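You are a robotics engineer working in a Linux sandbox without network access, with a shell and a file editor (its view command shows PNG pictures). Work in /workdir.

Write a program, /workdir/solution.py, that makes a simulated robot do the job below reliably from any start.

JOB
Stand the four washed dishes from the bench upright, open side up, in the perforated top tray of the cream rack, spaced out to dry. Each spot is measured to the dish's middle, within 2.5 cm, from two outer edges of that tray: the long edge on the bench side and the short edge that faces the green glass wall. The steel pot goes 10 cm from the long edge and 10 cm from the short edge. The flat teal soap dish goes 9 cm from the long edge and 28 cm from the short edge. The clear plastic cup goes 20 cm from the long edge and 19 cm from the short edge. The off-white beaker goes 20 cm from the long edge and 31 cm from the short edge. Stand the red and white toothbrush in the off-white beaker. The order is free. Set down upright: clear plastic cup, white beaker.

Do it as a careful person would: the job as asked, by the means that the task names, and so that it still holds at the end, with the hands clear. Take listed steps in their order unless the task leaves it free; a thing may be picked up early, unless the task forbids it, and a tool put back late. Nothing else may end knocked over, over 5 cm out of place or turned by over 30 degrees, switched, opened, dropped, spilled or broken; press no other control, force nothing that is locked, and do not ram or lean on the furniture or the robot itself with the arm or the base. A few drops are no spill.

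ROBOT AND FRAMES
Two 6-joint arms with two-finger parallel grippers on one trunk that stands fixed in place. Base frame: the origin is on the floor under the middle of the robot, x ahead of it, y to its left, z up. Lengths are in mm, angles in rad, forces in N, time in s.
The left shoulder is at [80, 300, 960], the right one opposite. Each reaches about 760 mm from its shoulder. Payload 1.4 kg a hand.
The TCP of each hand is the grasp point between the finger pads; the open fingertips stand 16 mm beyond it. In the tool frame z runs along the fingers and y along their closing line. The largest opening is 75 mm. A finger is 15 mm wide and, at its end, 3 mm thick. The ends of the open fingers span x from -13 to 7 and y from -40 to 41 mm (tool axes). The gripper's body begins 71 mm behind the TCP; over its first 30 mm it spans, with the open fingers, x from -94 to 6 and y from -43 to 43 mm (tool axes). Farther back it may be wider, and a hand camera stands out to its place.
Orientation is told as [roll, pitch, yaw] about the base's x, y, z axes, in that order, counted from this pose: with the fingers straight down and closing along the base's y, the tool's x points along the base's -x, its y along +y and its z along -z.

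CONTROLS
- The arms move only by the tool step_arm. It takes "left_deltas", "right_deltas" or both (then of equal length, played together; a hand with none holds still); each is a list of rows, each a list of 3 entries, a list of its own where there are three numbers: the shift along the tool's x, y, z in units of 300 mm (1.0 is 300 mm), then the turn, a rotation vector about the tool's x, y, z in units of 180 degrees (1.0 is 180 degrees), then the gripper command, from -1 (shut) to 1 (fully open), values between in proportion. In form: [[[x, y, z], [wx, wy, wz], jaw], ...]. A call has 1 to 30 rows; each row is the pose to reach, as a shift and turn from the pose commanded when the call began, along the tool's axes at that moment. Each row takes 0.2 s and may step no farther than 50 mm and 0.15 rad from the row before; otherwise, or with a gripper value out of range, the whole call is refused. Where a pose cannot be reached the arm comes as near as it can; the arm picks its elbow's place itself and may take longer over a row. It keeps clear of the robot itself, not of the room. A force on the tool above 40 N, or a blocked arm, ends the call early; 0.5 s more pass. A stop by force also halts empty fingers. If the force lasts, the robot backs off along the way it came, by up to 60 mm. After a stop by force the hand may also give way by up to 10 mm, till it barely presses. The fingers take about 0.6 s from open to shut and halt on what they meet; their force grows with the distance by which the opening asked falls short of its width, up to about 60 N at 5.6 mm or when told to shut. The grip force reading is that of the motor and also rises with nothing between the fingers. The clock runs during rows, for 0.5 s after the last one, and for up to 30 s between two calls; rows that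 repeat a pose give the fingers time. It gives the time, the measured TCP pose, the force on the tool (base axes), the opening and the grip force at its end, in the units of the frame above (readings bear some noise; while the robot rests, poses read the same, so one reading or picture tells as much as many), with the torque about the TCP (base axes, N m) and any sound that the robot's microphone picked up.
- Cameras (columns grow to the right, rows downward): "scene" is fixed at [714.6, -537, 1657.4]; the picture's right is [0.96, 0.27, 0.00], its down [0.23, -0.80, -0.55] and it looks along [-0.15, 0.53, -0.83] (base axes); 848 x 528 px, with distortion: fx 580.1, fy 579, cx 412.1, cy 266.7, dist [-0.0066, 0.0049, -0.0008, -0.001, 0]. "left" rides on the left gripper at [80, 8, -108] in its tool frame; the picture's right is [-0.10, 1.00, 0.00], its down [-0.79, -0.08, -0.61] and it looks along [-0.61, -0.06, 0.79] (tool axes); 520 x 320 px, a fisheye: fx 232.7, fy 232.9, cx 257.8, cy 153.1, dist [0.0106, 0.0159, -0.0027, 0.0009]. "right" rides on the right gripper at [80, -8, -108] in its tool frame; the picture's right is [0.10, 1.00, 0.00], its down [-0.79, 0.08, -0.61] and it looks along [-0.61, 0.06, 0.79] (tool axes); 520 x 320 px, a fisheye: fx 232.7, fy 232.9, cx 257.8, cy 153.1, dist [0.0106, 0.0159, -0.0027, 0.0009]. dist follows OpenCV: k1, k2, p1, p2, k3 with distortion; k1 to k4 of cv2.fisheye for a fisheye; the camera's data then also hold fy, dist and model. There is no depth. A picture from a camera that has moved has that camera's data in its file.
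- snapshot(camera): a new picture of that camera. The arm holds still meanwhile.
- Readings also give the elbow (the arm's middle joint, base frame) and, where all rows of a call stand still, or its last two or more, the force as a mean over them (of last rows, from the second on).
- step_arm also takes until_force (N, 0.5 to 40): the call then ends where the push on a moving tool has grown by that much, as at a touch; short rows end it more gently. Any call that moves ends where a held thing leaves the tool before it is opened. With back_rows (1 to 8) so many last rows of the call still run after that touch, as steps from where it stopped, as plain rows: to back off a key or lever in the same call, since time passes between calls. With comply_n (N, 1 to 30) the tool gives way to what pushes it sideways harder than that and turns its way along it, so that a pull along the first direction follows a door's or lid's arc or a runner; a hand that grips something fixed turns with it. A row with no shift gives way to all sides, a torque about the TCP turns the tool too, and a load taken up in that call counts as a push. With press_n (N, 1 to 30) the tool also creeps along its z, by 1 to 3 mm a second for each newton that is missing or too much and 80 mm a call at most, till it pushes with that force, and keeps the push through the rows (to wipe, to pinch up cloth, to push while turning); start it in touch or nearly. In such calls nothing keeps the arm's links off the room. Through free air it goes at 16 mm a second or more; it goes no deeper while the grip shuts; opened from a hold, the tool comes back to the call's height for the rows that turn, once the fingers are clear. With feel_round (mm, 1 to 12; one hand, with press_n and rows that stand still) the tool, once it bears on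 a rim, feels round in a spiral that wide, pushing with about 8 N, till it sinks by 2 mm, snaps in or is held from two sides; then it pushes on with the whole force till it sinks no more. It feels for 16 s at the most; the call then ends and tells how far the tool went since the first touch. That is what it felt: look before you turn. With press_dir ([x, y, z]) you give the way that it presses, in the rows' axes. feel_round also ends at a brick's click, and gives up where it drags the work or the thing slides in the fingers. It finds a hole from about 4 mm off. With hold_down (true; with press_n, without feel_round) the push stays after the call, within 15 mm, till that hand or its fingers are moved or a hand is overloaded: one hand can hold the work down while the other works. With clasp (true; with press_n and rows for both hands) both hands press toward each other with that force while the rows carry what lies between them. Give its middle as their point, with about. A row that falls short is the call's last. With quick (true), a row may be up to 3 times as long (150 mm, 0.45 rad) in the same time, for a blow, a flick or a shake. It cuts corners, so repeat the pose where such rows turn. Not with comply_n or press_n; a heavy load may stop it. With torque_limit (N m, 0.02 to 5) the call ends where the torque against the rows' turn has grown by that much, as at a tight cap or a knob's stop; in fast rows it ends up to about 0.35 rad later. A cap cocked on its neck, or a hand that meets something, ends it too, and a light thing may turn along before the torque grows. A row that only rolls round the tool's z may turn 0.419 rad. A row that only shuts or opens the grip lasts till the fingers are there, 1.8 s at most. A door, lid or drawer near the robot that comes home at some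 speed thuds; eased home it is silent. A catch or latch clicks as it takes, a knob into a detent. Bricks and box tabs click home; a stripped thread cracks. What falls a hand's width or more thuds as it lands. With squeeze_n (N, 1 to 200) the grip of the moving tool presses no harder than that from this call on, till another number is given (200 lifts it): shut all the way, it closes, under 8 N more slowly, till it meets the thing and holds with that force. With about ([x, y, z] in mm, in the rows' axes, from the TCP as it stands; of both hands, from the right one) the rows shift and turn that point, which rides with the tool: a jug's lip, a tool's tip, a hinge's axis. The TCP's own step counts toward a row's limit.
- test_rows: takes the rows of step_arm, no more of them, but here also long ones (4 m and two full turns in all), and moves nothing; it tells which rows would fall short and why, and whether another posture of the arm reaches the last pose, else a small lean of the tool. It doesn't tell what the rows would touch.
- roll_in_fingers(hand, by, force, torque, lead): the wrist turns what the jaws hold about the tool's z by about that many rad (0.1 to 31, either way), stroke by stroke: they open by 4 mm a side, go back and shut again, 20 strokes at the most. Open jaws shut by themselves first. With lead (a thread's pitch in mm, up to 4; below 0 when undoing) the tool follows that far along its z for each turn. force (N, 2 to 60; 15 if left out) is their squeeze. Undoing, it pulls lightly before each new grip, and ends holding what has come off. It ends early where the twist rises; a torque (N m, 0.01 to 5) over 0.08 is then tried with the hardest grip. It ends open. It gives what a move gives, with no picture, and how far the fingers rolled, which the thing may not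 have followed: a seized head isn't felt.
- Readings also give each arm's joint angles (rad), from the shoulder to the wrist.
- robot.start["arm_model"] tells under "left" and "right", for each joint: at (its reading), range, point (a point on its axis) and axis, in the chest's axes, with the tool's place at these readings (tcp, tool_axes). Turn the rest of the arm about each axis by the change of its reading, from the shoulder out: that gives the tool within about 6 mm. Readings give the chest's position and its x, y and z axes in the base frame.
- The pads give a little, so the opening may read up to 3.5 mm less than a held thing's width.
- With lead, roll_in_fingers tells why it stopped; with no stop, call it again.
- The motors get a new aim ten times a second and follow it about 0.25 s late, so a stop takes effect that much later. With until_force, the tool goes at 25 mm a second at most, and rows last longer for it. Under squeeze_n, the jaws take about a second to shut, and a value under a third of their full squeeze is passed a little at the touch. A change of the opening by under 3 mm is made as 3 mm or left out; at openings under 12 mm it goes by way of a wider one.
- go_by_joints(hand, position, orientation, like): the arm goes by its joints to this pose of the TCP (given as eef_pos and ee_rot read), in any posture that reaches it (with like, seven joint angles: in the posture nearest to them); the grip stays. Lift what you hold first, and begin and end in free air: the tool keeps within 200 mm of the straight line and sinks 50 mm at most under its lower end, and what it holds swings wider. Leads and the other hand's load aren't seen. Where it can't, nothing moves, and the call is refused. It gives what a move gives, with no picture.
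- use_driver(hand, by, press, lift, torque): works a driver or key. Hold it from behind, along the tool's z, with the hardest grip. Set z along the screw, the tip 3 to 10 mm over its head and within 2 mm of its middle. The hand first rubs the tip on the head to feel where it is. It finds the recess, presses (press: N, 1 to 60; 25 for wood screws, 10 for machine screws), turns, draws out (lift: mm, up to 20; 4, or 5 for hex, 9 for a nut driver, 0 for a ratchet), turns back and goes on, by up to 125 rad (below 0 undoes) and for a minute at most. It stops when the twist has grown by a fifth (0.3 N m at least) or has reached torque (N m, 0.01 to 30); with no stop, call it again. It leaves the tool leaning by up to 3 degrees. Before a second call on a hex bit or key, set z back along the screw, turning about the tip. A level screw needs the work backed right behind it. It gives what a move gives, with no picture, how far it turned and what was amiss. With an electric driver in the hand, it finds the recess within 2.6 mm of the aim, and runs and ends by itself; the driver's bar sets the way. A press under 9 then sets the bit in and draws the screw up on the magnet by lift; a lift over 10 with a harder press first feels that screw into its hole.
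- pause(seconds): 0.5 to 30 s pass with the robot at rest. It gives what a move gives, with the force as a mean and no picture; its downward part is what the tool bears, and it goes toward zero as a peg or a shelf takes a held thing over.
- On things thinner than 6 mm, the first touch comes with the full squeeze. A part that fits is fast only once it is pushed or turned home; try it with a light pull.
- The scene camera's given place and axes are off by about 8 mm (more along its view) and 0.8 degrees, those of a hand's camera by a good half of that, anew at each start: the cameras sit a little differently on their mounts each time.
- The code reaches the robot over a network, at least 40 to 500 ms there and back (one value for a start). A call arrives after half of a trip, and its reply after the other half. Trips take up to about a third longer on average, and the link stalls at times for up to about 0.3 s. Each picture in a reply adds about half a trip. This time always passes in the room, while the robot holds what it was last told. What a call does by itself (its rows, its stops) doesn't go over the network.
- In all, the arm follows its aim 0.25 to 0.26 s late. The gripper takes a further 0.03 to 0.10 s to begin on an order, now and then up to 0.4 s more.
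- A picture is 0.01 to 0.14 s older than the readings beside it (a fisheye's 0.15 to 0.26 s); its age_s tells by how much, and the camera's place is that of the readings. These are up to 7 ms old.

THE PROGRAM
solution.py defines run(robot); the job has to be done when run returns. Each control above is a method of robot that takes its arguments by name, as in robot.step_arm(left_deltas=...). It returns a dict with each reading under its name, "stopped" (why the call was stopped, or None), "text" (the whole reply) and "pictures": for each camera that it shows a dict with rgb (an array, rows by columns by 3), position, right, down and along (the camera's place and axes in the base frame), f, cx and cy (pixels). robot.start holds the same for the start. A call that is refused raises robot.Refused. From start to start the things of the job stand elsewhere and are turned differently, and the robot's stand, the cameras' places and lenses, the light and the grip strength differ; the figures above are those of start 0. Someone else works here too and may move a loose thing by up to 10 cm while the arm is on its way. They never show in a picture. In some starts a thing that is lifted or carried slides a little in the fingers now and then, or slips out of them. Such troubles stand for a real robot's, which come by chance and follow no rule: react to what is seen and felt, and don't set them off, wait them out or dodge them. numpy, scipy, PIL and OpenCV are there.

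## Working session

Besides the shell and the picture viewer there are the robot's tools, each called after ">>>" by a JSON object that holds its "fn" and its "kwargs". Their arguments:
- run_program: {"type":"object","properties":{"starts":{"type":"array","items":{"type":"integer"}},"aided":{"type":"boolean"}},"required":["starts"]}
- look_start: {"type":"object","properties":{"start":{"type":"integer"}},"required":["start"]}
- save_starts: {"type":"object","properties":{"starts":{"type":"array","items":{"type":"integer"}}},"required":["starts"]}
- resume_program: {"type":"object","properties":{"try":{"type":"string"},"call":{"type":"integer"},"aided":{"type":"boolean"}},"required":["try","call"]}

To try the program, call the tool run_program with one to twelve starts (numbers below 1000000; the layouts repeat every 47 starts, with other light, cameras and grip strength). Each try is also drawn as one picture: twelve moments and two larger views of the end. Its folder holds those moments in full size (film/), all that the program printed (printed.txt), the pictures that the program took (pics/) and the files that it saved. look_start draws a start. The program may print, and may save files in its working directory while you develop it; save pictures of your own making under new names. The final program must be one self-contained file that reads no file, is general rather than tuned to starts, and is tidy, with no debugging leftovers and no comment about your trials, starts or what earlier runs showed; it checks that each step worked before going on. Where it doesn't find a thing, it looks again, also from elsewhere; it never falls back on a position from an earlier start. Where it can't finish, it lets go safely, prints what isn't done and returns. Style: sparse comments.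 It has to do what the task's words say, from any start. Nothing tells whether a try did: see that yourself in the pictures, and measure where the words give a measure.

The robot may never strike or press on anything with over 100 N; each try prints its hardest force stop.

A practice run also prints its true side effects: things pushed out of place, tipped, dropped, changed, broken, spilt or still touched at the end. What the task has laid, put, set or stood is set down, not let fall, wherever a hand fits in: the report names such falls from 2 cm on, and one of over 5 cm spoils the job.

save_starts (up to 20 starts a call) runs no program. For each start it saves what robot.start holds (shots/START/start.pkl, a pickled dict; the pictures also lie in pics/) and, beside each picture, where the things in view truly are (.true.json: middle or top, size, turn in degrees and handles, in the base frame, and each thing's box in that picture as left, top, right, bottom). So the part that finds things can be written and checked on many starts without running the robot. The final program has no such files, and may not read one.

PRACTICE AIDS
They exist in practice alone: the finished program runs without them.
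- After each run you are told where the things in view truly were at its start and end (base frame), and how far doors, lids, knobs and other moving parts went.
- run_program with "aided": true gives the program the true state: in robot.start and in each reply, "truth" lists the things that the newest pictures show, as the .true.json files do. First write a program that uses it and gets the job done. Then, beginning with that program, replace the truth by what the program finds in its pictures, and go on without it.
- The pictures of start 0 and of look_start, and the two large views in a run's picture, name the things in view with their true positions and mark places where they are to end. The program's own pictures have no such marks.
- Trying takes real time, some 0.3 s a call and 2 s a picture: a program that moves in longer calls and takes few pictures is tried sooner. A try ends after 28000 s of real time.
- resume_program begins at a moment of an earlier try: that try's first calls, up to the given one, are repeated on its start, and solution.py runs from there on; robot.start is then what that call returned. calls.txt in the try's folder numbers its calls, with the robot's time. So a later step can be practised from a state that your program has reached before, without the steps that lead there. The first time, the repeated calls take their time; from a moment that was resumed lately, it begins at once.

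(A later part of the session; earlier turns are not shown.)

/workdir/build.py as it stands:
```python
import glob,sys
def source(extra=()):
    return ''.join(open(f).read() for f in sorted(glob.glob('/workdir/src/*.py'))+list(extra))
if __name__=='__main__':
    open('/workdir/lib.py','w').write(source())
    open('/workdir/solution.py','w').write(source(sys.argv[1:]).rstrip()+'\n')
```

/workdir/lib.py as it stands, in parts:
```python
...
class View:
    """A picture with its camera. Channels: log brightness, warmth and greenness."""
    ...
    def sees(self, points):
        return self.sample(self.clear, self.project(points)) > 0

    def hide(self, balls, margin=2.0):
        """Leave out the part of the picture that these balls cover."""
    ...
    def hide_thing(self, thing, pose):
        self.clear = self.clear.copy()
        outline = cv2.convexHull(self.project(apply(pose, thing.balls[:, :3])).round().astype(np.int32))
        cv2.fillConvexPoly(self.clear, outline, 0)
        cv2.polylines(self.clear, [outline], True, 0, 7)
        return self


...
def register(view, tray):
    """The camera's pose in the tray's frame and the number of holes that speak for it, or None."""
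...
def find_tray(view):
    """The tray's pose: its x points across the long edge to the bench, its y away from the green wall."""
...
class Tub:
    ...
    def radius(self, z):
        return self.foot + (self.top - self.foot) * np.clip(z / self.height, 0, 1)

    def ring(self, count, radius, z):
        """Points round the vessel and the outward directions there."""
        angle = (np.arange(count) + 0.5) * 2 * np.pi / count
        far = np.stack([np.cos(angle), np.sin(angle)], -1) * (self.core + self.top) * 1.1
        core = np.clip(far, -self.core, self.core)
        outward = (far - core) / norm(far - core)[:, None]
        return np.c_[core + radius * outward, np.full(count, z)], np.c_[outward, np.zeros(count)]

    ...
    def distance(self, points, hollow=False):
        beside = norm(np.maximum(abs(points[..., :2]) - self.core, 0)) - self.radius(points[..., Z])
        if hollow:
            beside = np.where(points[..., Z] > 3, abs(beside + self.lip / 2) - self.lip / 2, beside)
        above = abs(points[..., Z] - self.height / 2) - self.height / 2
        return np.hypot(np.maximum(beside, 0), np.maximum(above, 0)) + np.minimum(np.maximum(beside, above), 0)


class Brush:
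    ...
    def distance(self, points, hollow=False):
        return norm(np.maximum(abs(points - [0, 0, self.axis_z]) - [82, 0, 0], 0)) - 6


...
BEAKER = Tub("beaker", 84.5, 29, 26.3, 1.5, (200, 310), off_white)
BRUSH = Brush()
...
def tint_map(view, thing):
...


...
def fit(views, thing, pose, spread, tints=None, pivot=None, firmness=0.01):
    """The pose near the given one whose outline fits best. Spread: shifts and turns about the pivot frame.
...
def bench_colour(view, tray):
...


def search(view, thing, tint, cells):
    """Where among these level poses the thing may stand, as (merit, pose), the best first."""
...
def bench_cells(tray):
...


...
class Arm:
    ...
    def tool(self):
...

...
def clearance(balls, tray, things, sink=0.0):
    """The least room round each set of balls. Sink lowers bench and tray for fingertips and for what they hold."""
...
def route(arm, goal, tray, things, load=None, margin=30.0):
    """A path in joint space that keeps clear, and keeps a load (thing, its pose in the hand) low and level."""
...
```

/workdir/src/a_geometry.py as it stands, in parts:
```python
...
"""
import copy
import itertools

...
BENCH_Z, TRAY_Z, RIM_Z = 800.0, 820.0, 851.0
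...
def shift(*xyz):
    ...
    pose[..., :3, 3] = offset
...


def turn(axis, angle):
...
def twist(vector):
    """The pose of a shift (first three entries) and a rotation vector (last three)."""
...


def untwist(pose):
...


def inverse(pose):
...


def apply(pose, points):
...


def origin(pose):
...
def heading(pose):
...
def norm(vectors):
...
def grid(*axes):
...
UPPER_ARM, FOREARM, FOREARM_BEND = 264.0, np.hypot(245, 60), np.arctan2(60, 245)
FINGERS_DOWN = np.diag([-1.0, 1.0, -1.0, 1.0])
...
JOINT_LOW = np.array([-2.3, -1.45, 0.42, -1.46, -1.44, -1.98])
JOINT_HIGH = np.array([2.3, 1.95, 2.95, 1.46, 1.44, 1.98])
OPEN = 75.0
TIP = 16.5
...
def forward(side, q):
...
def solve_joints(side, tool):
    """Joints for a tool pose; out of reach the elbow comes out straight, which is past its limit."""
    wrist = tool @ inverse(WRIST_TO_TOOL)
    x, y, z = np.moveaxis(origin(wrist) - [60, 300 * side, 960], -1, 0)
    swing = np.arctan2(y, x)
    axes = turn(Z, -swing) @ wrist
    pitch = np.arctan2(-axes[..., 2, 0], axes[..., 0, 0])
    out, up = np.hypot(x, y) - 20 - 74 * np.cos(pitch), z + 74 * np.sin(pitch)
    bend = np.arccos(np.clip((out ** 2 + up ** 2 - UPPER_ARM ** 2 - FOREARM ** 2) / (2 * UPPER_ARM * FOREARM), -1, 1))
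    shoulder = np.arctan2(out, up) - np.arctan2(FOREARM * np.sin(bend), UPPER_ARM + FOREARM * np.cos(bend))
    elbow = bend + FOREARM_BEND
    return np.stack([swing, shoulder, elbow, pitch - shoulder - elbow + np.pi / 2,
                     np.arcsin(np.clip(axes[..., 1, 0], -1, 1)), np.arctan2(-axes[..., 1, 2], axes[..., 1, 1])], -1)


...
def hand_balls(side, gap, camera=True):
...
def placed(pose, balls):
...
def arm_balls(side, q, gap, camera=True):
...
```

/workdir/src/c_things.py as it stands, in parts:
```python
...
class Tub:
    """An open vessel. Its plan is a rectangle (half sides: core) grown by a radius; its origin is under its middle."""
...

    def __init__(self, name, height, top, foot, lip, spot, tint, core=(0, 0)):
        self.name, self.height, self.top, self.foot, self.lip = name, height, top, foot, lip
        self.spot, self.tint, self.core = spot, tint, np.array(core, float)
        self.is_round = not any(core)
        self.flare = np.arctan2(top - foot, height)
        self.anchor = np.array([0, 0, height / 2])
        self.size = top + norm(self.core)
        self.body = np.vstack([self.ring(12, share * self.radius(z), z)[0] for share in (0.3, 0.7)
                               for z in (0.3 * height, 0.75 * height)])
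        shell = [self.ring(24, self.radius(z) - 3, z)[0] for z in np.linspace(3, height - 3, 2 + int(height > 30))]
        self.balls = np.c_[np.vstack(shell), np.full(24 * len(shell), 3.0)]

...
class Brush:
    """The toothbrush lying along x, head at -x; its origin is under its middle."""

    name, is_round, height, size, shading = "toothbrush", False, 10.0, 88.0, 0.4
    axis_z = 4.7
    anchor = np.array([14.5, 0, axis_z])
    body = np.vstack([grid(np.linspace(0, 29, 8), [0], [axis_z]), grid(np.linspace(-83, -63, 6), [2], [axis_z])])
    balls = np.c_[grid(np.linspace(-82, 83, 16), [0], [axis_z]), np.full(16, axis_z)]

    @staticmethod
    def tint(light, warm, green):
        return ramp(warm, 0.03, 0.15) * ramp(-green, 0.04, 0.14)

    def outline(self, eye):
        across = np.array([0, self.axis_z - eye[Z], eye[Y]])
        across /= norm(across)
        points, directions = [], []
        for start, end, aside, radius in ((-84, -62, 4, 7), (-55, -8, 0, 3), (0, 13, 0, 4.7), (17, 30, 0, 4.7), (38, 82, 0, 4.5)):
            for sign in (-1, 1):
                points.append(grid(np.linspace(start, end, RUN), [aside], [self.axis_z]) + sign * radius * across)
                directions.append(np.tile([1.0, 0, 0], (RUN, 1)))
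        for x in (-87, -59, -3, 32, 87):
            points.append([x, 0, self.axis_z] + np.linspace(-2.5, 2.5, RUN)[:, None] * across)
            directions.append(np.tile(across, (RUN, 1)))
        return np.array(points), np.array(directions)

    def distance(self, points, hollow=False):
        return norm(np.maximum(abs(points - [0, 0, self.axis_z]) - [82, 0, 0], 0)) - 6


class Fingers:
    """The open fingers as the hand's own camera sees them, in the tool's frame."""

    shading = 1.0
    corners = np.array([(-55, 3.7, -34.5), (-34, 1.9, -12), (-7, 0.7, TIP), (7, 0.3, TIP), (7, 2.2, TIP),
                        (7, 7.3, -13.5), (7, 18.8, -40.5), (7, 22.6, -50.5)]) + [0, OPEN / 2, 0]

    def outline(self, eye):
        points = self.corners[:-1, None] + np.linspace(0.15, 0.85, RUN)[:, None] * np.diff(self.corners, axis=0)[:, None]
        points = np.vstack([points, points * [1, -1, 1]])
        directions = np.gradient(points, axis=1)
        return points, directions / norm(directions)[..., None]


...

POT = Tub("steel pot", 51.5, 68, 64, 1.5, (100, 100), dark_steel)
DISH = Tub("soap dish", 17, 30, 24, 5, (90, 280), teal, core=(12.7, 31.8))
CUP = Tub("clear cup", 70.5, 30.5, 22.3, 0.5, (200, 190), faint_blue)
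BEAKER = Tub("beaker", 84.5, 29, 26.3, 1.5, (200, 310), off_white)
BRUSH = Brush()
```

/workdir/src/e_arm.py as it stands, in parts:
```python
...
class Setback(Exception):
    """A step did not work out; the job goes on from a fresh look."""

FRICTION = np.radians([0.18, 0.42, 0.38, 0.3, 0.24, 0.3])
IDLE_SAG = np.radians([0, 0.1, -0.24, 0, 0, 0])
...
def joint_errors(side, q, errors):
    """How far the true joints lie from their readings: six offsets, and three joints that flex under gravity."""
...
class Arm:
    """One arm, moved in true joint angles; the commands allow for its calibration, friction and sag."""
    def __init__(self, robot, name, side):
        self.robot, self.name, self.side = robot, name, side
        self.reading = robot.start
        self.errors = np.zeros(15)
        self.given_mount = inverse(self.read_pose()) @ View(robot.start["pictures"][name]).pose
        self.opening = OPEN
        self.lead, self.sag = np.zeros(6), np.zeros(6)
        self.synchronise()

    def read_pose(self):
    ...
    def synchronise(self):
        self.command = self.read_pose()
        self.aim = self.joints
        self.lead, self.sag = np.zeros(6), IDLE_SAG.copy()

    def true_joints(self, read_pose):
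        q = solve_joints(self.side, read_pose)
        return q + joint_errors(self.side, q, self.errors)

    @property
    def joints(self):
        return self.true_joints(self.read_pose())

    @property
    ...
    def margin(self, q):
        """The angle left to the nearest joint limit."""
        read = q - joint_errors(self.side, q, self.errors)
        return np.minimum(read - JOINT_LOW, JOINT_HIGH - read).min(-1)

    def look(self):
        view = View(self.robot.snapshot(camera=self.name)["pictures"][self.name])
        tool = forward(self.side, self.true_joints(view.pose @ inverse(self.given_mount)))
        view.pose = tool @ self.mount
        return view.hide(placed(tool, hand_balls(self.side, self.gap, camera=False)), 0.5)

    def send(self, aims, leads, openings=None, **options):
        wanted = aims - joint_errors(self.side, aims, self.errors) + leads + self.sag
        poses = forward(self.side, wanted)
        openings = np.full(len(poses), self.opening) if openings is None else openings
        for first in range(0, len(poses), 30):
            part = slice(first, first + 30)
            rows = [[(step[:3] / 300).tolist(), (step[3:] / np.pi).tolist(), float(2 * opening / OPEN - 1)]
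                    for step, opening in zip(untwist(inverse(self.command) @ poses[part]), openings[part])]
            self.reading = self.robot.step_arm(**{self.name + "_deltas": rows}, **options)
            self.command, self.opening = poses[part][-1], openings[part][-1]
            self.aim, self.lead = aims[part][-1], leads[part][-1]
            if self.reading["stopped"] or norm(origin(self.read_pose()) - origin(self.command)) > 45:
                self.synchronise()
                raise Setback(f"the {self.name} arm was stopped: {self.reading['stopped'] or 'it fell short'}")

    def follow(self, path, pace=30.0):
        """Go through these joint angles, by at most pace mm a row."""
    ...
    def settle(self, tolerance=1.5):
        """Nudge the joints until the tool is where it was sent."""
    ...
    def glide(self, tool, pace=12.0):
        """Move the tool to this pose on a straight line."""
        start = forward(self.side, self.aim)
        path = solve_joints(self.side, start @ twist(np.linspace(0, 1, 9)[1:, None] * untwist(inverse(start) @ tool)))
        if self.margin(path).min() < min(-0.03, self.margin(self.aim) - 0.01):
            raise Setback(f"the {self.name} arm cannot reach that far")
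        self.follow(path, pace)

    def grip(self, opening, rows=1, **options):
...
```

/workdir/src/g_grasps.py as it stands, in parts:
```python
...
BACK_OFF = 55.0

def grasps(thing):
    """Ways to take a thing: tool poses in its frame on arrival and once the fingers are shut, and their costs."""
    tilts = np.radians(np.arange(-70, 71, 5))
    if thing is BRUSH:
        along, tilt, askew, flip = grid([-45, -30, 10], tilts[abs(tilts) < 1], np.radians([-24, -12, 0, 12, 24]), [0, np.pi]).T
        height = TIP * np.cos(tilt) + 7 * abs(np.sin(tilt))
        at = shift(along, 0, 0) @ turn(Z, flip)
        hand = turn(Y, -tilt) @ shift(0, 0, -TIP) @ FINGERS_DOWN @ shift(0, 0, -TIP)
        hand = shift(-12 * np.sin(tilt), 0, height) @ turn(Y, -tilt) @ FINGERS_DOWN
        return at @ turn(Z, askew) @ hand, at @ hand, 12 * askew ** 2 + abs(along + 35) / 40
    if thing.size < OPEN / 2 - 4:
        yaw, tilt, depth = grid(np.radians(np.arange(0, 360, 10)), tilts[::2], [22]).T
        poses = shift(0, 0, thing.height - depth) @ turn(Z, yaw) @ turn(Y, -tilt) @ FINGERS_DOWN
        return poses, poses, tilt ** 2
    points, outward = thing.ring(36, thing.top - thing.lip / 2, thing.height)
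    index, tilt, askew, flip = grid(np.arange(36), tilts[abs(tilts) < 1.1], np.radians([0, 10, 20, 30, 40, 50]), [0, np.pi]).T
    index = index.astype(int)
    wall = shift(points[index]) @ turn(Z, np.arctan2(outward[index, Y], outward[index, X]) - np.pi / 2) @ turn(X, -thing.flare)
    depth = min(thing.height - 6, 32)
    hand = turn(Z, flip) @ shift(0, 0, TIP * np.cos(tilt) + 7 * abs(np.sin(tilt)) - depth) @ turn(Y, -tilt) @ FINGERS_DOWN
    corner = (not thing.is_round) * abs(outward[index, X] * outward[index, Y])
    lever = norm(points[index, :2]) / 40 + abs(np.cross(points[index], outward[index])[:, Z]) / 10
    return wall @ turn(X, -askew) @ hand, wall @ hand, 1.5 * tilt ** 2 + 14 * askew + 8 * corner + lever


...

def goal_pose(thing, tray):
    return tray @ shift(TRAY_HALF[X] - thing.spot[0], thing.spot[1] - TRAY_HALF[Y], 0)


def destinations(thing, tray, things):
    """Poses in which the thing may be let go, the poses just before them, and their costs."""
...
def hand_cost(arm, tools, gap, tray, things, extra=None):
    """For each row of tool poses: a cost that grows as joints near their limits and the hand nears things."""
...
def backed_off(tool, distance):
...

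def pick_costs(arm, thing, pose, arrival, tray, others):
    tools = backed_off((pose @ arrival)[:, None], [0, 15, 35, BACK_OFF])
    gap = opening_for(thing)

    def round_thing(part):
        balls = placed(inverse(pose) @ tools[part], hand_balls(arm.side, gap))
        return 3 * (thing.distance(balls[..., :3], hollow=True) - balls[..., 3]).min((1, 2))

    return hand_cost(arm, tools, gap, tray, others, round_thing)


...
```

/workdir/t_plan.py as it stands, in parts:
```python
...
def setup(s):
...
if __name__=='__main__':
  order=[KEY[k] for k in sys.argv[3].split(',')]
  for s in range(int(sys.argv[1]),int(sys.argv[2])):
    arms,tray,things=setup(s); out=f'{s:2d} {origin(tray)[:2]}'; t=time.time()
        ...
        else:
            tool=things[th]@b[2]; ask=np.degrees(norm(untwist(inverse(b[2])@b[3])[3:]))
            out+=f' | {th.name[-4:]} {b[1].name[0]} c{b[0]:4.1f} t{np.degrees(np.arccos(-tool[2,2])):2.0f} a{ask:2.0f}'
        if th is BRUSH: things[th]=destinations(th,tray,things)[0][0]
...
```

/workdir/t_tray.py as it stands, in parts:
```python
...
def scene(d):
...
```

```bash
cd /workdir && python3 - <<'EOF'
p='/workdir/src/g_grasps.py'; s=open(p).read()
a=s.index("def grasps(thing):"); b=s.index("def goal_pose")
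s=s[:a]+'''class Grasps:
    """Ways to take a thing. In its frame: the tool on arrival, and once the shutting fingers have lined the thing up."""

    def __init__(self, arrival, shut, opening, width, cost):
        self.arrival, self.shut, self.cost = arrival, shut, cost
        self.opening, self.width = opening, width


def leaning(tilt, depth):
    """The tool leaning toward -x, with the lowest corner of its fingertips this far below the origin."""
    return shift(-8 * np.sin(tilt), 0, TIP * np.cos(tilt) + 7 * abs(np.sin(tilt)) - depth) @ turn(Y, -tilt) @ FINGERS_DOWN


def brush_grasps():
    along, tilt, askew, flip = grid([-70, -50, -35, 10], np.radians(np.arange(-50, 51, 5)),
                                    np.radians(np.arange(-30, 31, 10)), [0, np.pi]).T
    at = shift(along, 0, 0) @ turn(Z, flip)
    return Grasps(at @ turn(Z, askew) @ leaning(tilt, 0), at @ leaning(tilt, 0), 34, 6,
                  12 * askew ** 2 + abs(along + 35) / 20)


def outside_grasps(tub):
    yaw, tilt, depth = grid(np.radians(np.arange(0, 360, 10)), np.radians(np.arange(-70, 71, 5)), [22, 13]).T
    poses = shift(0, 0, tub.height - depth) @ turn(Z, yaw) @ turn(Y, -tilt) @ FINGERS_DOWN @ shift(0, 0, -4)
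    return Grasps(poses, poses, OPEN, 2 * tub.radius(tub.height - 10), tilt ** 2 + (22 - depth) / 6)


def rim_grasps(tub):
    index, tilt, askew, flip = grid(np.arange(36), np.radians(np.arange(-60, 61, 10)),
                                    np.radians(np.arange(0, 51, 10)), [0, np.pi]).T
    depth = min(tub.height - 6, 0.42 * tub.size)
    points, outward = (part[index.astype(int)] for part in
                       tub.ring(36, tub.radius(tub.height - depth / 2) - tub.lip / 2, tub.height - depth / 2))
    wall = shift(points) @ turn(Z, np.arctan2(outward[:, Y], outward[:, X]) - np.pi / 2) @ turn(X, -tub.flare)
    hand = turn(Z, flip) @ leaning(tilt, depth / 2)
    corner = (not tub.is_round) * abs(outward[:, X] * outward[:, Y])
    lever = norm(points[:, :2]) / 40 + abs(np.cross(points, outward)[:, Z]) / 10
    return Grasps(wall @ turn(X, -askew) @ hand, wall @ hand, 20 + depth, tub.lip,
                  1.5 * tilt ** 2 + 10 * askew + 8 * corner + lever + 3 * (tub.size < OPEN / 2))


def grasps(thing):
    if thing is BRUSH:
        return [brush_grasps()]
    return [outside_grasps(thing), rim_grasps(thing)] if thing.size < OPEN / 2 else [rim_grasps(thing)]


'''+s[b:]
a=s.index("def pick_costs")
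s=s[:a]+'''def pick_costs(arm, thing, pose, arrival, opening, tray, others):
    tools = backed_off((pose @ arrival)[:, None], [0, 15, 35, BACK_OFF])

    def round_thing(part):
        balls = placed(inverse(pose) @ tools[part], hand_balls(arm.side, opening))
        return 3 * (thing.distance(balls[..., :3], hollow=True) - balls[..., 3]).min((1, 2))

    return hand_cost(arm, tools, opening, tray, others, round_thing)


def place_costs(arm, thing, held, opening, tray, others):
    """The destinations' costs for a thing that sits in the hand like this."""
    ends, overs, costs = destinations(thing, tray, others)
    final = ends @ inverse(held)
    tools = np.stack([final, overs @ inverse(held), backed_off(final, 25), backed_off(final, BACK_OFF)], 1)
    beside = {other: pose for other, pose in others.items() if thing is not BRUSH or other is not BEAKER}

    def round_load(part):
        return 10 + clearance(placed(ends[part], thing.balls), tray, beside, sink=40)

    return costs + hand_cost(arm, tools, opening, tray, others, round_load)


Plan = collections.namedtuple("Plan", "cost thing arm arrival held opening width")


def choose_grasp(arms, thing, tray, things):
    """The cheapest plan for taking the thing to its place, or None."""
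    others = {other: pose for other, pose in things.items() if other is not thing}
    best, bound = None, np.inf
    for ways, arm in itertools.product(grasps(thing), arms):
        costs = ways.cost + pick_costs(arm, thing, things[thing], ways.arrival, ways.opening, tray, others)
        for i in np.argsort(costs)[:60]:
            if costs[i] >= bound:
                break
            held = inverse(ways.shut[i])
            cost = costs[i] + place_costs(arm, thing, held, ways.opening, tray, others).min()
            if cost < bound:
                best, bound = Plan(cost, thing, arm, ways.arrival[i], held, ways.opening, ways.width), cost
    return best


'''
open(p,'w').write(s)
p='/workdir/src/a_geometry.py'; s=open(p).read()
s=s.replace("import copy\n","import collections\nimport copy\n"); open(p,'w').write(s)
p='/workdir/t_plan.py'; s=open(p).read()
s=s.replace("for s in range(int(sys.argv[1]),int(sys.argv[2])):","for s in eval(sys.argv[1]):").replace("sys.argv[3]","sys.argv[2]")
s=s.replace("tool=things[th]@b[2]; ask=np.degrees(norm(untwist(inverse(b[2])@b[3])[3:]))","tool=things[th]@b.arrival; ask=np.degrees(norm(untwist(b.held@b.arrival)[3:]))")
s=s.replace("{b[1].name[0]} c{b[0]:4.1f} t{np.degrees(np.arccos(-tool[2,2])):2.0f} a{ask:2.0f}'","{b.arm.name[0]} c{b.cost:4.1f} t{np.degrees(np.arccos(-tool[2,2])):2.0f} a{ask:2.0f} {b.arrival[0,3] if th is BRUSH else b.width:3.0f}'")
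open(p,'w').write(s)
EOF
python3 build.py; export OMP_NUM_THREADS=1; S="[0,1,6,8,11,17,24,28,34,37,46]"; for o in dish,pot,beaker,cup,toothbrush beaker,toothbrush,cup,pot,dish cup,beaker,toothbrush,pot,dish dish,beaker,toothbrush,pot,cup; do echo $o; python3 t_plan.py $S $o; done
```

```text
dish,pot,beaker,cup,toothbrush
 0 [390. -50.] | dish l c 4.7 t35 a10   5 |  pot r c 2.1 t30 a 0   2 | aker l c 1.8 t65 a 0  57 |  cup r c 0.5 t40 a 0  59 | rush r c 1.7 t40 a10 -40 1.4s
 1 [390.  50.] | dish l c 6.2 t40 a20   5 |  pot r c 2.1 t30 a 0   2 | aker l c 0.3 t30 a 0  57 |  cup r c 2.2 t50 a 0  59 | rush l c 0.3 t40 a 0 -40 1.6s
 6 [440. -50.] | dish l c 1.6 t22 a 0   5 |  pot r c 2.6 t40 a 0   2 | aker l c 3.0 t65 a 0  57 |  cup r c 2.7 t60 a 0  59 | rush NONE             1.3s
 8 [453.  99.] | dish l c 4.7 t44 a 0   5 |  pot l c15.1 t52 a40   2 | aker l c 0.5 t40 a 0  57 |  cup l c 0.5 t40 a 0  59 | rush l c 0.0 t30 a 0 -39 1.6s
11 [440. -50.] | dish l c 5.1 t39 a20   5 |  pot r c 2.6 t40 a 0   2 | aker l c 0.4 t35 a 0  57 |  cup r c 2.7 t60 a 0  59 | rush NONE             1.3s
17 [440.   0.] | dish l c 4.9 t53 a 0   5 |  pot r c 2.8 t50 a 0   2 | aker l c 4.2 t70 a 0  57 |  cup r c 3.4 t65 a 0  59 | rush l c12.2 t45 a 0 -76 1.1s
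24 [440.   0.] | dish l c 3.4 t31 a10   5 |  pot r c 2.8 t50 a 0   2 | aker l c13.9 t67 a50   2 |  cup r c 3.4 t65 a 0  59 | rush l c12.2 t45 a 0 -76 1.2s
28 [390.  50.] | dish l c 4.4 t53 a 0   5 |  pot r c 2.1 t30 a 0   2 | aker l c 1.3 t65 a 0  57 |  cup r c 2.2 t50 a 0  59 | rush l c 0.3 t40 a 0 -40 1.4s
34 [ 453. -170.] | dish r c12.1 t56 a10   5 |  pot r c 1.7 t 4 a 0   2 | aker r c 2.6 t65 a 0  57 |  cup r c 0.1 t20 a 0  59 | rush r c 0.0 t30 a 0 -39 1.5s
37 [390. -50.] | dish l c 1.6 t19 a 0   5 |  pot r c 2.1 t30 a 0   2 | aker l c 1.3 t65 a 0  57 |  cup r c 0.5 t40 a 0  59 | rush r c 1.7 t40 a10 -40 1.5s
46 [390.  50.] | dish l c 5.1 t39 a20   5 |  pot r c 2.1 t30 a 0   2 | aker l c 2.9 t65 a 0  57 |  cup r c 2.2 t50 a 0  59 | rush l c 0.3 t40 a 0 -40 1.4s
beaker,toothbrush,cup,pot,dish
 0 [390. -50.] | aker l c 1.8 t65 a 0  57 | rush r c 3.3 t40 a 0 -75 |  cup r c 0.5 t40 a 0  59 |  pot r c 2.1 t30 a 0   2 | dish l c 6.0 t40 a20   5 1.5s
 1 [390.  50.] | aker l c 0.3 t30 a 0  57 | rush l c 3.3 t40 a 0 -75 |  cup r c 1.9 t60 a 0  59 |  pot r c 2.1 t30 a 0   2 | dish l c 6.7 t43 a20   5 1.6s
 6 [440. -50.] | aker l c 3.2 t65 a 0  57 | rush r c 3.6 t40 a 0 -75 |  cup r c 3.2 t60 a 0  59 |  pot r c 2.6 t40 a 0   2 | dish l c 2.6 t28 a 0   5 1.4s
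 8 [453.  99.] | aker l c 0.5 t40 a 0  57 | rush l c 5.2 t40 a 0 -75 |  cup l c 0.5 t40 a 0  59 |  pot l c 8.7 t45 a40   2 | dish l c 5.3 t44 a 0   5 1.6s
11 [440. -50.] | aker l c 0.4 t35 a 0  57 | rush r c 3.6 t40 a 0 -75 |  cup r c 3.2 t60 a 0  59 |  pot r c 2.6 t40 a 0   2 | dish l c 5.8 t43 a20   5 1.4s
17 [440.   0.] | aker l c 4.2 t70 a 0  57 | rush l c 8.7 t45 a10 -76 |  cup r c 3.6 t65 a 0  59 |  pot r c 2.8 t50 a 0   2 | dish l c 5.8 t43 a20   5 1.2s
24 [440.   0.] | aker l c13.9 t67 a50   2 | rush l c 8.7 t45 a10 -76 |  cup r c 3.6 t65 a 0  59 |  pot r c 2.8 t50 a 0   2 | dish l c 4.0 t35 a10   5 1.3s
28 [390.  50.] | aker l c 1.3 t65 a 0  57 | rush l c 3.3 t40 a 0 -75 |  cup r c 1.9 t60 a 0  59 |  pot r c 2.1 t30 a 0   2 | dish l c 5.8 t43 a20   5 1.5s
34 [ 453. -170.] | aker r c 2.6 t65 a 0  57 | rush r c 3.3 t40 a 0 -75 |  cup r c 0.1 t20 a 0  59 |  pot r c 1.7 t 4 a 0   2 | dish r c16.2 t50 a30   5 1.5s
37 [390. -50.] | aker l c 1.3 t65 a 0  57 | rush r c 3.3 t40 a 0 -75 |  cup r c 0.5 t40 a 0  59 |  pot r c 2.1 t30 a 0   2 | dish l c 2.3 t28 a 0   5 1.7s
46 [390.  50.] | aker l c 2.9 t65 a 0  57 | rush l c 3.3 t40 a 0 -75 |  cup r c 1.9 t60 a 0  59 |  pot r c 2.1 t30 a 0   2 | dish l c 5.8 t43 a20   5 1.4s
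cup,beaker,toothbrush,pot,dish
 0 [390. -50.] |  cup r c 0.5 t40 a 0  59 | aker l c 1.8 t65 a 0  57 | rush r c 0.3 t40 a 0 -40 |  pot r c 2.1 t30 a 0   2 | dish l c 6.0 t40 a20   5 1.5s
 1 [390.  50.] |  cup l c 1.4 t55 a 0  59 | aker l c 0.3 t30 a 0  57 | rush l c 0.3 t40 a 0 -40 |  pot r c 2.1 t30 a 0   2 | dish l c 6.7 t43 a20   5 1.6s
 6 [440. -50.] |  cup r c 3.2 t60 a 0  59 | aker l c 3.2 t65 a 0  57 | rush r c 2.3 t40 a 0 -75 |  pot r c 2.6 t40 a 0   2 | dish l c 2.6 t28 a 0   5 1.5s
 8 [453.  99.] |  cup l c 0.5 t40 a 0  59 | aker l c 0.5 t40 a 0  57 | rush l c 2.5 t40 a10 -40 |  pot l c 8.7 t45 a40   2 | dish l c 5.3 t44 a 0   5 1.7s
11 [440. -50.] |  cup r c 3.2 t60 a 0  59 | aker l c 0.4 t35 a 0  57 | rush r c 2.3 t40 a 0 -75 |  pot r c 2.6 t40 a 0   2 | dish l c 5.8 t43 a20   5 1.4s
17 [440.   0.] |  cup r c 3.6 t65 a 0  59 | aker l c 4.2 t70 a 0  57 | rush l c 8.7 t45 a10 -76 |  pot r c 2.8 t50 a 0   2 | dish l c 5.8 t43 a20   5 1.2s
24 [440.   0.] |  cup r c 3.6 t65 a 0  59 | aker l c13.9 t67 a50   2 | rush l c 8.7 t45 a10 -76 |  pot r c 2.8 t50 a 0   2 | dish l c 4.0 t35 a10   5 1.3s
28 [390.  50.] |  cup l c 0.9 t55 a 0  59 | aker l c 1.3 t65 a 0  57 | rush l c 0.3 t40 a 0 -40 |  pot r c 2.1 t30 a 0   2 | dish l c 5.8 t43 a20   5 1.4s
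34 [ 453. -170.] |  cup r c 0.1 t20 a 0  59 | aker r c 1.3 t65 a 0  57 | rush r c 0.0 t30 a 0 -39 |  pot r c 1.7 t 4 a 0   2 | dish r c16.2 t50 a30   5 1.6s
37 [390. -50.] |  cup r c 0.5 t40 a 0  59 | aker l c 1.3 t65 a 0  57 | rush r c 0.3 t40 a 0 -40 |  pot r c 2.1 t30 a 0   2 | dish l c 2.3 t28 a 0   5 1.7s
46 [390.  50.] |  cup l c 0.9 t55 a 0  59 | aker l c 2.9 t65 a 0  57 | rush l c 0.3 t40 a 0 -40 |  pot r c 2.1 t30 a 0   2 | dish l c 5.8 t43 a20   5 1.4s
dish,beaker,toothbrush,pot,cup
 0 [390. -50.] | dish l c 4.7 t35 a10   5 | aker l c 1.8 t65 a 0  57 | rush r c 3.3 t40 a 0 -75 |  pot r c 2.1 t30 a 0   2 |  cup r c 0.5 t40 a 0  59 1.4s
 1 [390.  50.] | dish l c 6.2 t40 a20   5 | aker l c 0.3 t30 a 0  57 | rush l c 4.4 t35 a10 -75 |  pot r c 2.1 t30 a 0   2 |  cup r c 2.2 t50 a 0  59 1.7s
 6 [440. -50.] | dish l c 1.6 t22 a 0   5 | aker l c 3.0 t65 a 0  57 | rush r c 3.6 t40 a 0 -75 |  pot r c 2.6 t40 a 0   2 |  cup r c 2.7 t60 a 0  59 1.4s
 8 [453.  99.] | dish l c 4.7 t44 a 0   5 | aker l c 0.5 t40 a 0  57 | rush l c 4.3 t35 a10 -75 |  pot l c15.1 t52 a40   2 |  cup l c 0.5 t40 a 0  59 1.6s
11 [440. -50.] | dish l c 5.1 t39 a20   5 | aker l c 0.4 t35 a 0  57 | rush r c 3.6 t40 a 0 -75 |  pot r c 2.6 t40 a 0   2 |  cup r c 2.7 t60 a 0  59 1.4s
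17 [440.   0.] | dish l c 4.9 t53 a 0   5 | aker l c 4.2 t70 a 0  57 | rush r c 8.7 t45 a10 -76 |  pot r c 2.8 t50 a 0   2 |  cup r c 3.4 t65 a 0  59 1.1s
24 [440.   0.] | dish l c 3.4 t31 a10   5 | aker l c13.9 t67 a50   2 | rush r c 8.7 t45 a10 -76 |  pot r c 2.8 t50 a 0   2 |  cup r c 3.4 t65 a 0  59 1.2s
28 [390.  50.] | dish l c 4.4 t53 a 0   5 | aker l c 1.3 t65 a 0  57 | rush l c 4.4 t35 a10 -75 |  pot r c 2.1 t30 a 0   2 |  cup r c 2.2 t50 a 0  59 1.4s
34 [ 453. -170.] | dish r c12.1 t56 a10   5 | aker r c 2.6 t65 a 0  57 | rush r c 3.3 t40 a 0 -75 |  pot r c 1.7 t 4 a 0   2 |  cup r c 0.1 t20 a 0  59 1.5s
37 [390. -50.] | dish l c 1.6 t19 a 0   5 | aker l c 1.3 t65 a 0  57 | rush r c 3.3 t40 a 0 -75 |  pot r c 2.1 t30 a 0   2 |  cup r c 0.5 t40 a 0  59 1.5s
46 [390.  50.] | dish l c 5.1 t39 a20   5 | aker l c 2.9 t65 a 0  57 | rush l c 4.4 t35 a10 -75 |  pot r c 2.1 t30 a 0   2 |  cup r c 2.2 t50 a 0  59 1.3s
```

```bash
cd /workdir && python3 - <<'EOF'
p='/workdir/src/a_geometry.py'; s=open(p).read()
s=s.replace('"""Joints for a tool pose; out of reach the elbow comes out straight, which is past its limit."""','"""Joints for a tool pose; out of reach the elbow comes out nearly straight, which is past its limit."""')
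s=s.replace("(2 * UPPER_ARM * FOREARM), -1, 1))","(2 * UPPER_ARM * FOREARM), -1, 0.993))")
open(p,'w').write(s)
p='/workdir/src/e_arm.py'; s=open(p).read()
s=s.replace('''        self.given_mount = inverse(self.read_pose()) @ View(robot.start["pictures"][name]).pose
        self.opening = OPEN
        self.lead, self.sag = np.zeros(6), np.zeros(6)
        self.synchronise()
''','''        view = View(robot.start["pictures"][name])
        self.given_mount = inverse(self.read_pose()) @ view.pose
        fingers = fit([view.at(self.given_mount)], Fingers(), np.eye(4), (3, 3, 6, 0.006, 0.006, 0.006),
                      pivot=self.given_mount, firmness=0.005)[0]
        self.pads_in_view = apply(inverse(self.given_mount) @ fingers, PADS)
        self.opening = OPEN
        self.synchronise()
''')
s=s.replace('''        self.aim = self.joints
        self.lead''','''        self.read_aim = solve_joints(self.side, self.command)
        self.lead''')
s=s.replace('''    def true_joints(self, read_pose):
        q = solve_joints(self.side, read_pose)
        return q + joint_errors(self.side, q, self.errors)

    @property
    def joints(self):
        return self.true_joints(self.read_pose())
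''','''    def true_joints(self, read):
        return read + joint_errors(self.side, read, self.errors)

    def read_joints(self, true):
        return true - joint_errors(self.side, true, self.errors)

    @property
    def aim(self):
        return self.true_joints(self.read_aim)

    @property
    def joints(self):
        return self.true_joints(solve_joints(self.side, self.read_pose()))
''')
s=s.replace("        read = q - joint_errors(self.side, q, self.errors)\n","        read = self.read_joints(q)\n")
s=s.replace('''        tool = forward(self.side, self.true_joints(view.pose @ inverse(self.given_mount)))
        view.pose = tool @ self.mount
        return view.hide(placed(tool, hand_balls(self.side, self.gap, camera=False)), 0.5)
''','''        view.joints = solve_joints(self.side, view.pose @ inverse(self.given_mount))
        view.tool = forward(self.side, self.true_joints(view.joints))
        view.pose = view.tool @ self.mount
        return view.hide(placed(view.tool, hand_balls(self.side, self.gap, camera=False)), 0.5)
''')
s=s.replace('''        wanted = aims - joint_errors(self.side, aims, self.errors) + leads + self.sag
        poses = forward(self.side, wanted)
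''','''        aims = np.clip(self.read_joints(aims), JOINT_LOW - 0.05, JOINT_HIGH + 0.05)
        poses = forward(self.side, aims + leads + self.sag)
''')
s=s.replace("self.aim, self.lead = aims[part][-1]","self.read_aim, self.lead = aims[part][-1]")
s=s.replace('''        if self.margin(path).min() < min(-0.03, self.margin(self.aim) - 0.01):
            raise Setback(f"the {self.name} arm cannot reach that far")
''','''        if self.margin(path).min() < -0.15 or norm(origin(forward(self.side, path[-1])) - origin(tool)) > 6:
            raise Setback(f"the {self.name} arm cannot reach that far")
''')
s=s.replace('''FRICTION = np''','''PADS = np.array([[-5.0, -40, -12], [-5, 40, -12]])
FRICTION = np''')
open(p,'w').write(s)
p='/workdir/src/c_things.py'; s=open(p).read()
s=s.replace('''class Fingers:''','''class Clutter:
    """Stands for whatever may be on the bench or in the tray without having been seen."""

    size = 50.0

    def distance(self, points):
        return points[..., Z] - 2 * self.size


class Fingers:''')
s=s.replace('''POT = Tub("steel pot", 51.5, 68, 64, 1.5, (100, 100), dark_steel)
DISH = Tub("soap dish", 17, 30, 24, 5, (90, 280), teal, core=(12.7, 31.8))
CUP = Tub("clear cup", 70.5, 30.5, 22.3, 0.5, (200, 190), faint_blue)
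BEAKER = Tub("beaker", 84.5, 29, 26.3, 1.5, (200, 310), off_white)
BRUSH = Brush()
''','''POT = Tub("steel pot", 51.5, 68, 64, 1.5, (100, 100), dark_steel, squeeze=50)
DISH = Tub("soap dish", 17, 30, 24, 5, (90, 280), teal, squeeze=25, core=(12.7, 31.8))
CUP = Tub("clear cup", 70.5, 30.5, 22.3, 0.5, (200, 190), faint_blue, squeeze=7)
BEAKER = Tub("beaker", 84.5, 29, 26.3, 1.5, (200, 310), off_white, squeeze=15)
BRUSH = Brush()
THINGS = (CUP, BEAKER, BRUSH, POT, DISH)
UNSEEN = {Clutter(): shift(0, 0, BENCH_Z)}
''')
s=s.replace("lip, spot, tint, core=(0, 0)):","lip, spot, tint, squeeze, core=(0, 0)):")
s=s.replace("self.spot, self.tint, self.core = spot, tint, np.array(core, float)","self.spot, self.tint, self.squeeze, self.core = spot, tint, squeeze, np.array(core, float)")
s=s.replace('''name, is_round, height, size, shading = "toothbrush", False, 10.0, 88.0, 0.4''','''name, is_round, height, size, shading, squeeze = "toothbrush", False, 10.0, 88.0, 0.4, 25''')
open(p,'w').write(s)
EOF
cat > src/h_calibration.py <<'EOF'
# ---------------------------------------------------------------- calibration

ERROR_SPREAD = np.r_[[0.035] * 6, [0.001] * 3, 3, 3, 6, [0.007] * 3]
USUAL_ERRORS = np.r_[[0] * 6, [0.001] * 3, [0] * 6]


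def viewpoints(arm, tray):
    """Postures from which the hand's camera sees the tray well, each as unlike the earlier ones as can be."""
    q = np.random.default_rng(1).uniform([-1.4, -0.5, 0.7, -0.6, -1, -1.7], [1.4, 1.2, 2.4, 1.35, 1, 1.7], (60000, 6))
    camera = forward(arm.side, q) @ arm.mount
    middle = origin(inverse(camera) @ tray)
    reach = norm(middle)
    q = q[(middle @ [0, -0.3, 0.95] > 0.96 * reach) & (reach < 320) & (camera[:, Z, 3] - TRAY_Z > 0.72 * reach)]
    q = q[clearance(arm_balls(arm.side, q, OPEN), tray, UNSEEN) > 35]
    apart = 1 / norm(q - np.median(q, 0))
    for count in range(len(q)):
        chosen = q[apart.argmax()]
        yield chosen
        distance = norm((q - chosen) * [2, 2, 2, 1, 1, 0.6])
        apart = np.minimum(apart, distance) if count else distance


def adjust(arms, tray, sights):
    """Fit the arms' errors and the tray's pose to the cameras' poses over the tray; gives that pose."""
    spread = np.r_[15, 15, 0.02, ERROR_SPREAD, ERROR_SPREAD]
    usual = np.r_[0, 0, 0, USUAL_ERRORS, USUAL_ERRORS]

    def moved(values):
        return tray @ shift(values[0], values[1], 0) @ turn(Z, values[2])

    def misfit(values):
        parts = [(values - usual) / spread]
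        for arm, errors in zip(arms, values[3:].reshape(2, -1)):
            mount = arm.given_mount @ twist(errors[9:])
            parts.append((apply(inverse(mount), PADS) - arm.pads_in_view).ravel() / 0.6)
            if sights[arm]:
                q, seen = map(np.array, zip(*sights[arm]))
                camera = forward(arm.side, q + joint_errors(arm.side, q, errors)) @ mount
                parts.append((untwist(inverse(moved(values) @ seen) @ camera) / np.repeat([1.3, 0.0045], 3)).ravel())
        return np.concatenate(parts)

    values = least_squares(misfit, np.r_[0, 0, 0, arms[0].errors, arms[1].errors], loss="soft_l1", f_scale=2,
                           x_scale=spread, ftol=1e-4).x
    arms[0].errors, arms[1].errors = values[3:].reshape(2, -1)
    return moved(values)


EOF
cat > src/i_job.py <<'EOF'
# ---------------------------------------------------------------- the job

class Job:
    def __init__(self, robot):
        self.robot = robot
        self.arms = [Arm(robot, "left", 1), Arm(robot, "right", -1)]
        self.scene = self.without_arms(View(robot.start["pictures"]["scene"]))
        self.tray = find_tray(self.scene)
        self.things = {}

    def without_arms(self, view):
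        for arm in self.arms:
            view.hide(arm_balls(arm.side, arm.joints, arm.gap), 8)
        return view

    def look(self):
        view = View(self.robot.snapshot(camera="scene")["pictures"]["scene"]).at(self.scene.pose)
        return self.without_arms(view)

    def others(self, thing=None):
        known = {other: pose for other, pose in self.things.items() if other is not thing}
        return known if self.things else UNSEEN

    def park(self, arm):
        """Draw the arm aside, to where it hides least of the tray and the bench."""
        area = apply(self.tray, grid(np.arange(-130, 480, 20), np.arange(-300, 440, 20), [0, 50]))
        postures = np.array([(arm.side * swing, *rest, 0, 0) for swing in (0.6, 0.9, 1.2)
                             for rest in ((-0.1, 1.75, 1.1), (-0.5, 2.15, 0.9))])
        blank = copy.copy(self.scene)

        def hidden(q):
            blank.clear = np.ones_like(self.scene.clear)
            return (~blank.hide(arm_balls(arm.side, q, OPEN), 8).sees(area)).sum() + 20 * abs(q[0])

        goal = min(postures, key=hidden)
        if abs(goal - arm.aim).max() > 0.1:
            arm.follow(route(arm, goal, self.tray, self.others()), 36)

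    def calibrate(self):
        for arm in self.arms:
            arm.follow([arm.aim - [0, 0.35, 0, 0, 0, 0]])
            self.park(arm)
        first, sights = self.tray, {arm: [] for arm in self.arms}
        for arm in self.arms:
            for q in itertools.islice(viewpoints(arm, self.tray), 14):
                arm.follow(route(arm, q, self.tray, UNSEEN), 36)
                view = arm.look()
                found = register(view, self.tray)
                if found:
                    sights[arm].append((view.joints, found[0]))
                    self.tray = adjust(self.arms, first, sights)
                if len(sights[arm]) == 7:
                    break
            self.park(arm)
        self.scene = self.look()
        self.scene.pose = self.tray @ register(self.scene, self.scene.pose @ inverse(register(self.scene, first)[0]))[0]

    def survey(self):
        view = self.look()
        view.bench = bench_colour(view, self.tray)
        for thing in (DISH, BEAKER, POT, BRUSH, CUP):
            if thing not in self.done:
                results = search(view, thing, tint_map(view, thing), bench_cells(self.tray))
                self.things[thing] = results[0][1]
            if thing is not BRUSH:
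                view.hide_thing(thing, self.things[thing])

    def pick(self, plan):
        arm, thing = plan.arm, plan.thing
        arm.grip(plan.opening)
        start = backed_off(self.things[thing] @ plan.arrival, BACK_OFF)
        arm.follow(route(arm, solve_joints(arm.side, start), self.tray, self.things))
        pose, quality, seen = fit([arm.look()], thing, self.things[thing], (5, 5, 2, 0, 0, 0 if thing.is_round else 0.04))
        if quality < 0.3:
            raise Setback(f"the {thing.name} is not where it was")
        tool = pose @ plan.arrival
        for distance in (35, 10):
            arm.glide(backed_off(tool, distance))
            arm.settle()
        if thing is BRUSH:
            arm.glide(shift(0, 0, -3) @ tool, 5)
        else:
            arm.glide(tool, 5)
            arm.settle(2)
        held = plan.held
        arm.grip(0, squeeze_n=thing.squeeze)
        arm.glide(shift(0, 0, 20) @ backed_off(tool, 10), 6)
        arm.settle(4)
        return self.in_hand(plan, held)

    def in_hand(self, plan, held):
        view = plan.arm.look()
        pose, quality, seen = fit([view], plan.thing, view.tool @ held, (4, 1.5, 4, 0.06, 0.08, 0.06), pivot=view.tool)
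        if quality < 0.25:
            raise Setback(f"the {plan.thing.name} is not in the hand")
        return inverse(view.tool) @ pose

    def place(self, plan, held):
        arm, thing, others = plan.arm, plan.thing, self.others(plan.thing)
        ends, overs, _ = destinations(thing, self.tray, others)
        costs = place_costs(arm, thing, held, plan.opening, self.tray, others)
        if not np.isfinite(costs.min()):
            raise Setback("no place")
        end, over = ends[costs.argmin()], overs[costs.argmin()]
        arm.follow(route(arm, solve_joints(arm.side, over @ inverse(held)), self.tray, others, (thing, held), 18), 20)
        arm.settle(2)
        now = self.in_hand(plan, held)
        if thing.is_round:
            now = now @ turn(Z, -heading(inverse(held) @ now))
        arm.glide(over @ inverse(now))
        arm.settle()
        tool = end @ inverse(now)
        arm.glide(shift(0, 0, 9) @ tool, 8)
        arm.settle()
        for height in np.arange(6, -16, -3.0):
            arm.glide(shift(0, 0, height) @ tool)
            if arm.tool[Z, 3] - tool[Z, 3] - height > 3.5:
                break
        arm.glide(shift(0, 0, 2.5) @ forward(arm.side, arm.aim))
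        self.things[thing] = arm.tool @ now
        arm.grip(plan.opening, rows=4)
        arm.sag = IDLE_SAG.copy()
        arm.glide(backed_off(arm.tool, BACK_OFF))

    def work(self):
        self.done = set()
        self.calibrate()
        for thing in THINGS:
            for attempt in range(3):
                self.survey()
                plan = choose_grasp(self.arms, thing, self.tray, self.things)
                try:
                    self.place(plan, self.pick(plan))
                    self.done.add(thing)
                except Setback as setback:
                    print(setback)
                    plan.arm.grip(plan.opening, rows=4)
                    plan.arm.glide(backed_off(plan.arm.tool, 30))
                self.park(plan.arm)
                if thing in self.done:
                    break
        self.look()


def run(robot):
    Job(robot).work()
EOF
cat > dbg.py <<'EOF'


# ================= DEBUG
import pickle, time, traceback
np.set_printoptions(precision=1, suppress=True, linewidth=200)
LOG = []
SEEN = {}
class Spy:
    def __init__(s, r): s.r = r; s.start = r.start; s.n = 0; s.pics = 0; s.note(r.start)
    def note(s, out):
        for t in out.get('truth') or []: SEEN[t['name'].split()[-1]] = t
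    def __getattr__(s, k):
        def f(**kw):
            out = getattr(s.r, k)(**kw); s.n += 1; s.note(out)
            LOG.append((s.n, k, kw, {a: b for a, b in out.items() if a != 'arm_model'}))
            if out.get('stopped'): print(f'#{s.n} STOPPED', out['stopped'])
            extra = [l for l in out['text'].split('\n') if l and not l.startswith(('time_s', 'left', 'right', 'chest'))]
            if extra and k != 'snapshot': print(f'#{s.n} TEXT', extra[:3])
            return out
        return f
def wrap(owner, name, after):
    get = (lambda: globals()[name]) if owner is None else (lambda: getattr(owner, name))
    inner = get()
    def f(*a, **k):
        t = time.time(); r = inner(*a, **k); after(r, time.time() - t, *a, **k); return r
    if owner is None: globals()[name] = f
    else: setattr(owner, name, f)
def d6(p): e = untwist(p); return np.r_[e[:3], np.degrees(e[3:])]
def miss(arm): return origin(arm.tool) - origin(forward(arm.side, arm.aim))
KEYS = {POT: 'pot', DISH: 'dish', CUP: 'cup', BEAKER: 'beaker', BRUSH: 'toothbrush'}
def versus(thing, pose):
    t = SEEN.get(KEYS[thing]); tr = SEEN.get('tray')
    if not t or not tr: return ''
    true = shift(tr['top']) @ turn(Z, np.radians(tr['yaw'] + 90))
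    mid = [0, 3, 5.] if thing is BRUSH else [0, 0, thing.height / 2]
    return f"err {apply(inverse(JOB.tray) @ pose, np.array([mid]))[0] - apply(inverse(true), np.array([t['centre']], float))[0]} tilt {t['tilt']}/{np.degrees(np.arccos(abs(pose[2, 0 if thing is BRUSH else 2]))):.0f}"
def say(*a): print(f'#{SPY.n}', *a, flush=True)
VERBOSE = globals().get('VERBOSE', 1)
def _send(r, t, arm, aims, *a, **k):
    if VERBOSE > 1: say('   send', len(aims), 'miss', miss(arm), 'q', np.degrees(arm.joints - arm.aim).round(2).tolist(), 'F', arm.reading[arm.name + '_wrist_force'], 'gap', arm.gap, arm.reading[arm.name + '_finger_force'])
wrap(Arm, 'send', _send)
wrap(Arm, 'grip', lambda r, t, arm, o, *a, **k: say('grip', o, 'gap', arm.gap, 'F', arm.reading[arm.name + '_finger_force'], 'miss', miss(arm)))
def _fit(r, t, views, thing, pose, spread, tints=None, **k):
    if thing in KEYS and views[0].fisheye and not tints:
        say('fit', thing.name, f'q {r[1]:.2f} seen {r[2]}', 'moved', d6(inverse(pose) @ r[0]), versus(thing, r[0]))
        FITS.append((SPY.n, KEYS[thing], [v.pose for v in views], pose, r, views[0].tool))
FITS = []
wrap(None, 'fit', _fit)
wrap(None, 'choose_grasp', lambda r, t, arms, thing, tray, things: say('PLAN', thing.name, r and (r.arm.name, f'cost {r.cost:.1f} tilt {np.degrees(np.arccos(-(things[thing] @ r.arrival)[2, 2])):.0f} askew {norm(d6(r.held @ r.arrival)[3:]):.0f}', origin(r.arrival).round().tolist())))
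wrap(Job, 'calibrate', lambda r, t, job: say('CAL', f'{t:.0f}s', origin(job.tray), np.degrees(heading(job.tray)).round(1), SEEN.get('tray'), [(np.degrees(a.errors[:6]), a.errors[6:9] * 1000, a.errors[9:12]) for a in job.arms]))
wrap(Job, 'survey', lambda r, t, job, *a, **k: say('SURVEY', [(KEYS[th], origin(inverse(job.tray) @ p).round().tolist(), versus(th, p)) for th, p in job.things.items() if th in KEYS]))
def run(robot):
    global SPY, JOB
    SPY = Spy(robot); t = time.time()
    try:
        JOB = Job(SPY); JOB.work()
    except Exception:
        print(traceback.format_exc())
    print('time', time.time() - t, 'cpu', time.process_time(), 'calls', SPY.n)
    pickle.dump(dict(log=LOG, fits=FITS, tray=JOB.tray, scene=JOB.scene.pose, errors=[a.errors for a in JOB.arms], start=dict(robot.start)), open('log.pkl', 'wb'))
EOF
echo "VERBOSE = 2" > verb.py; python3 build.py verb.py dbg.py
cat > t_fake.py <<'EOF'
from t_plan import *
for s in (0,8,34,17):
    arms,tray,things=setup(s)
    for a in arms:
        t=time.time(); V=np.array(list(itertools.islice(viewpoints(a,tray),8))); print(s,a.name,time.time()-t, origin(forward(a.side,V)).round().tolist())
        a.read_aim=np.array([a.side*.9,-.1,1.75,1.1,0,0])
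        for q in V[:4]:
            t=time.time(); p=route(a,q,tray,UNSEEN); a.read_aim=q; print('   ',time.time()-t, arm_balls(a.side,p,75)[...,6:,2].min().round(),end='')
        print()
print(origin(forward(1,np.array([(s,*r,0,0) for s in (.6,.9,1.2) for r in ((-0.1, 1.75, 1.1), (-0.5, 2.15, 0.9))]))))
EOF
OMP_NUM_THREADS=1 python3 t_fake.py
```

```text
numpy/_core/fromnumeric.py:3860: RuntimeWarning: Mean of empty slice.
  return _methods._mean(a, axis=axis, dtype=dtype,
numpy/_core/_methods.py:136: RuntimeWarning: invalid value encountered in divide
  ret = um.true_divide(
Traceback (most recent call last):
  File "/workdir/t_fake.py", line 5, in <module>
    t=time.time(); V=np.array(list(itertools.islice(viewpoints(a,tray),8))); print(s,a.name,time.time()-t, origin(forward(a.side,V)).round().tolist())
                                                                                                                  ~~~~~~~^^^^^^^^^^
  File "/workdir/lib.py", line 103, in forward
    return link_frames(side, q)[-1]
           ~~~~~~~~~~~^^^^^^^^^
  File "/workdir/lib.py", line 95, in link_frames
    shoulder = shift(60, 300 * side, 960) @ turn(Z, q[..., 0]) @ shift(20, 0, 0) @ turn(Y, q[..., 1])
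                                                    ~^^^^^^^^
IndexError: index 0 is out of bounds for axis 0 with size 0
```

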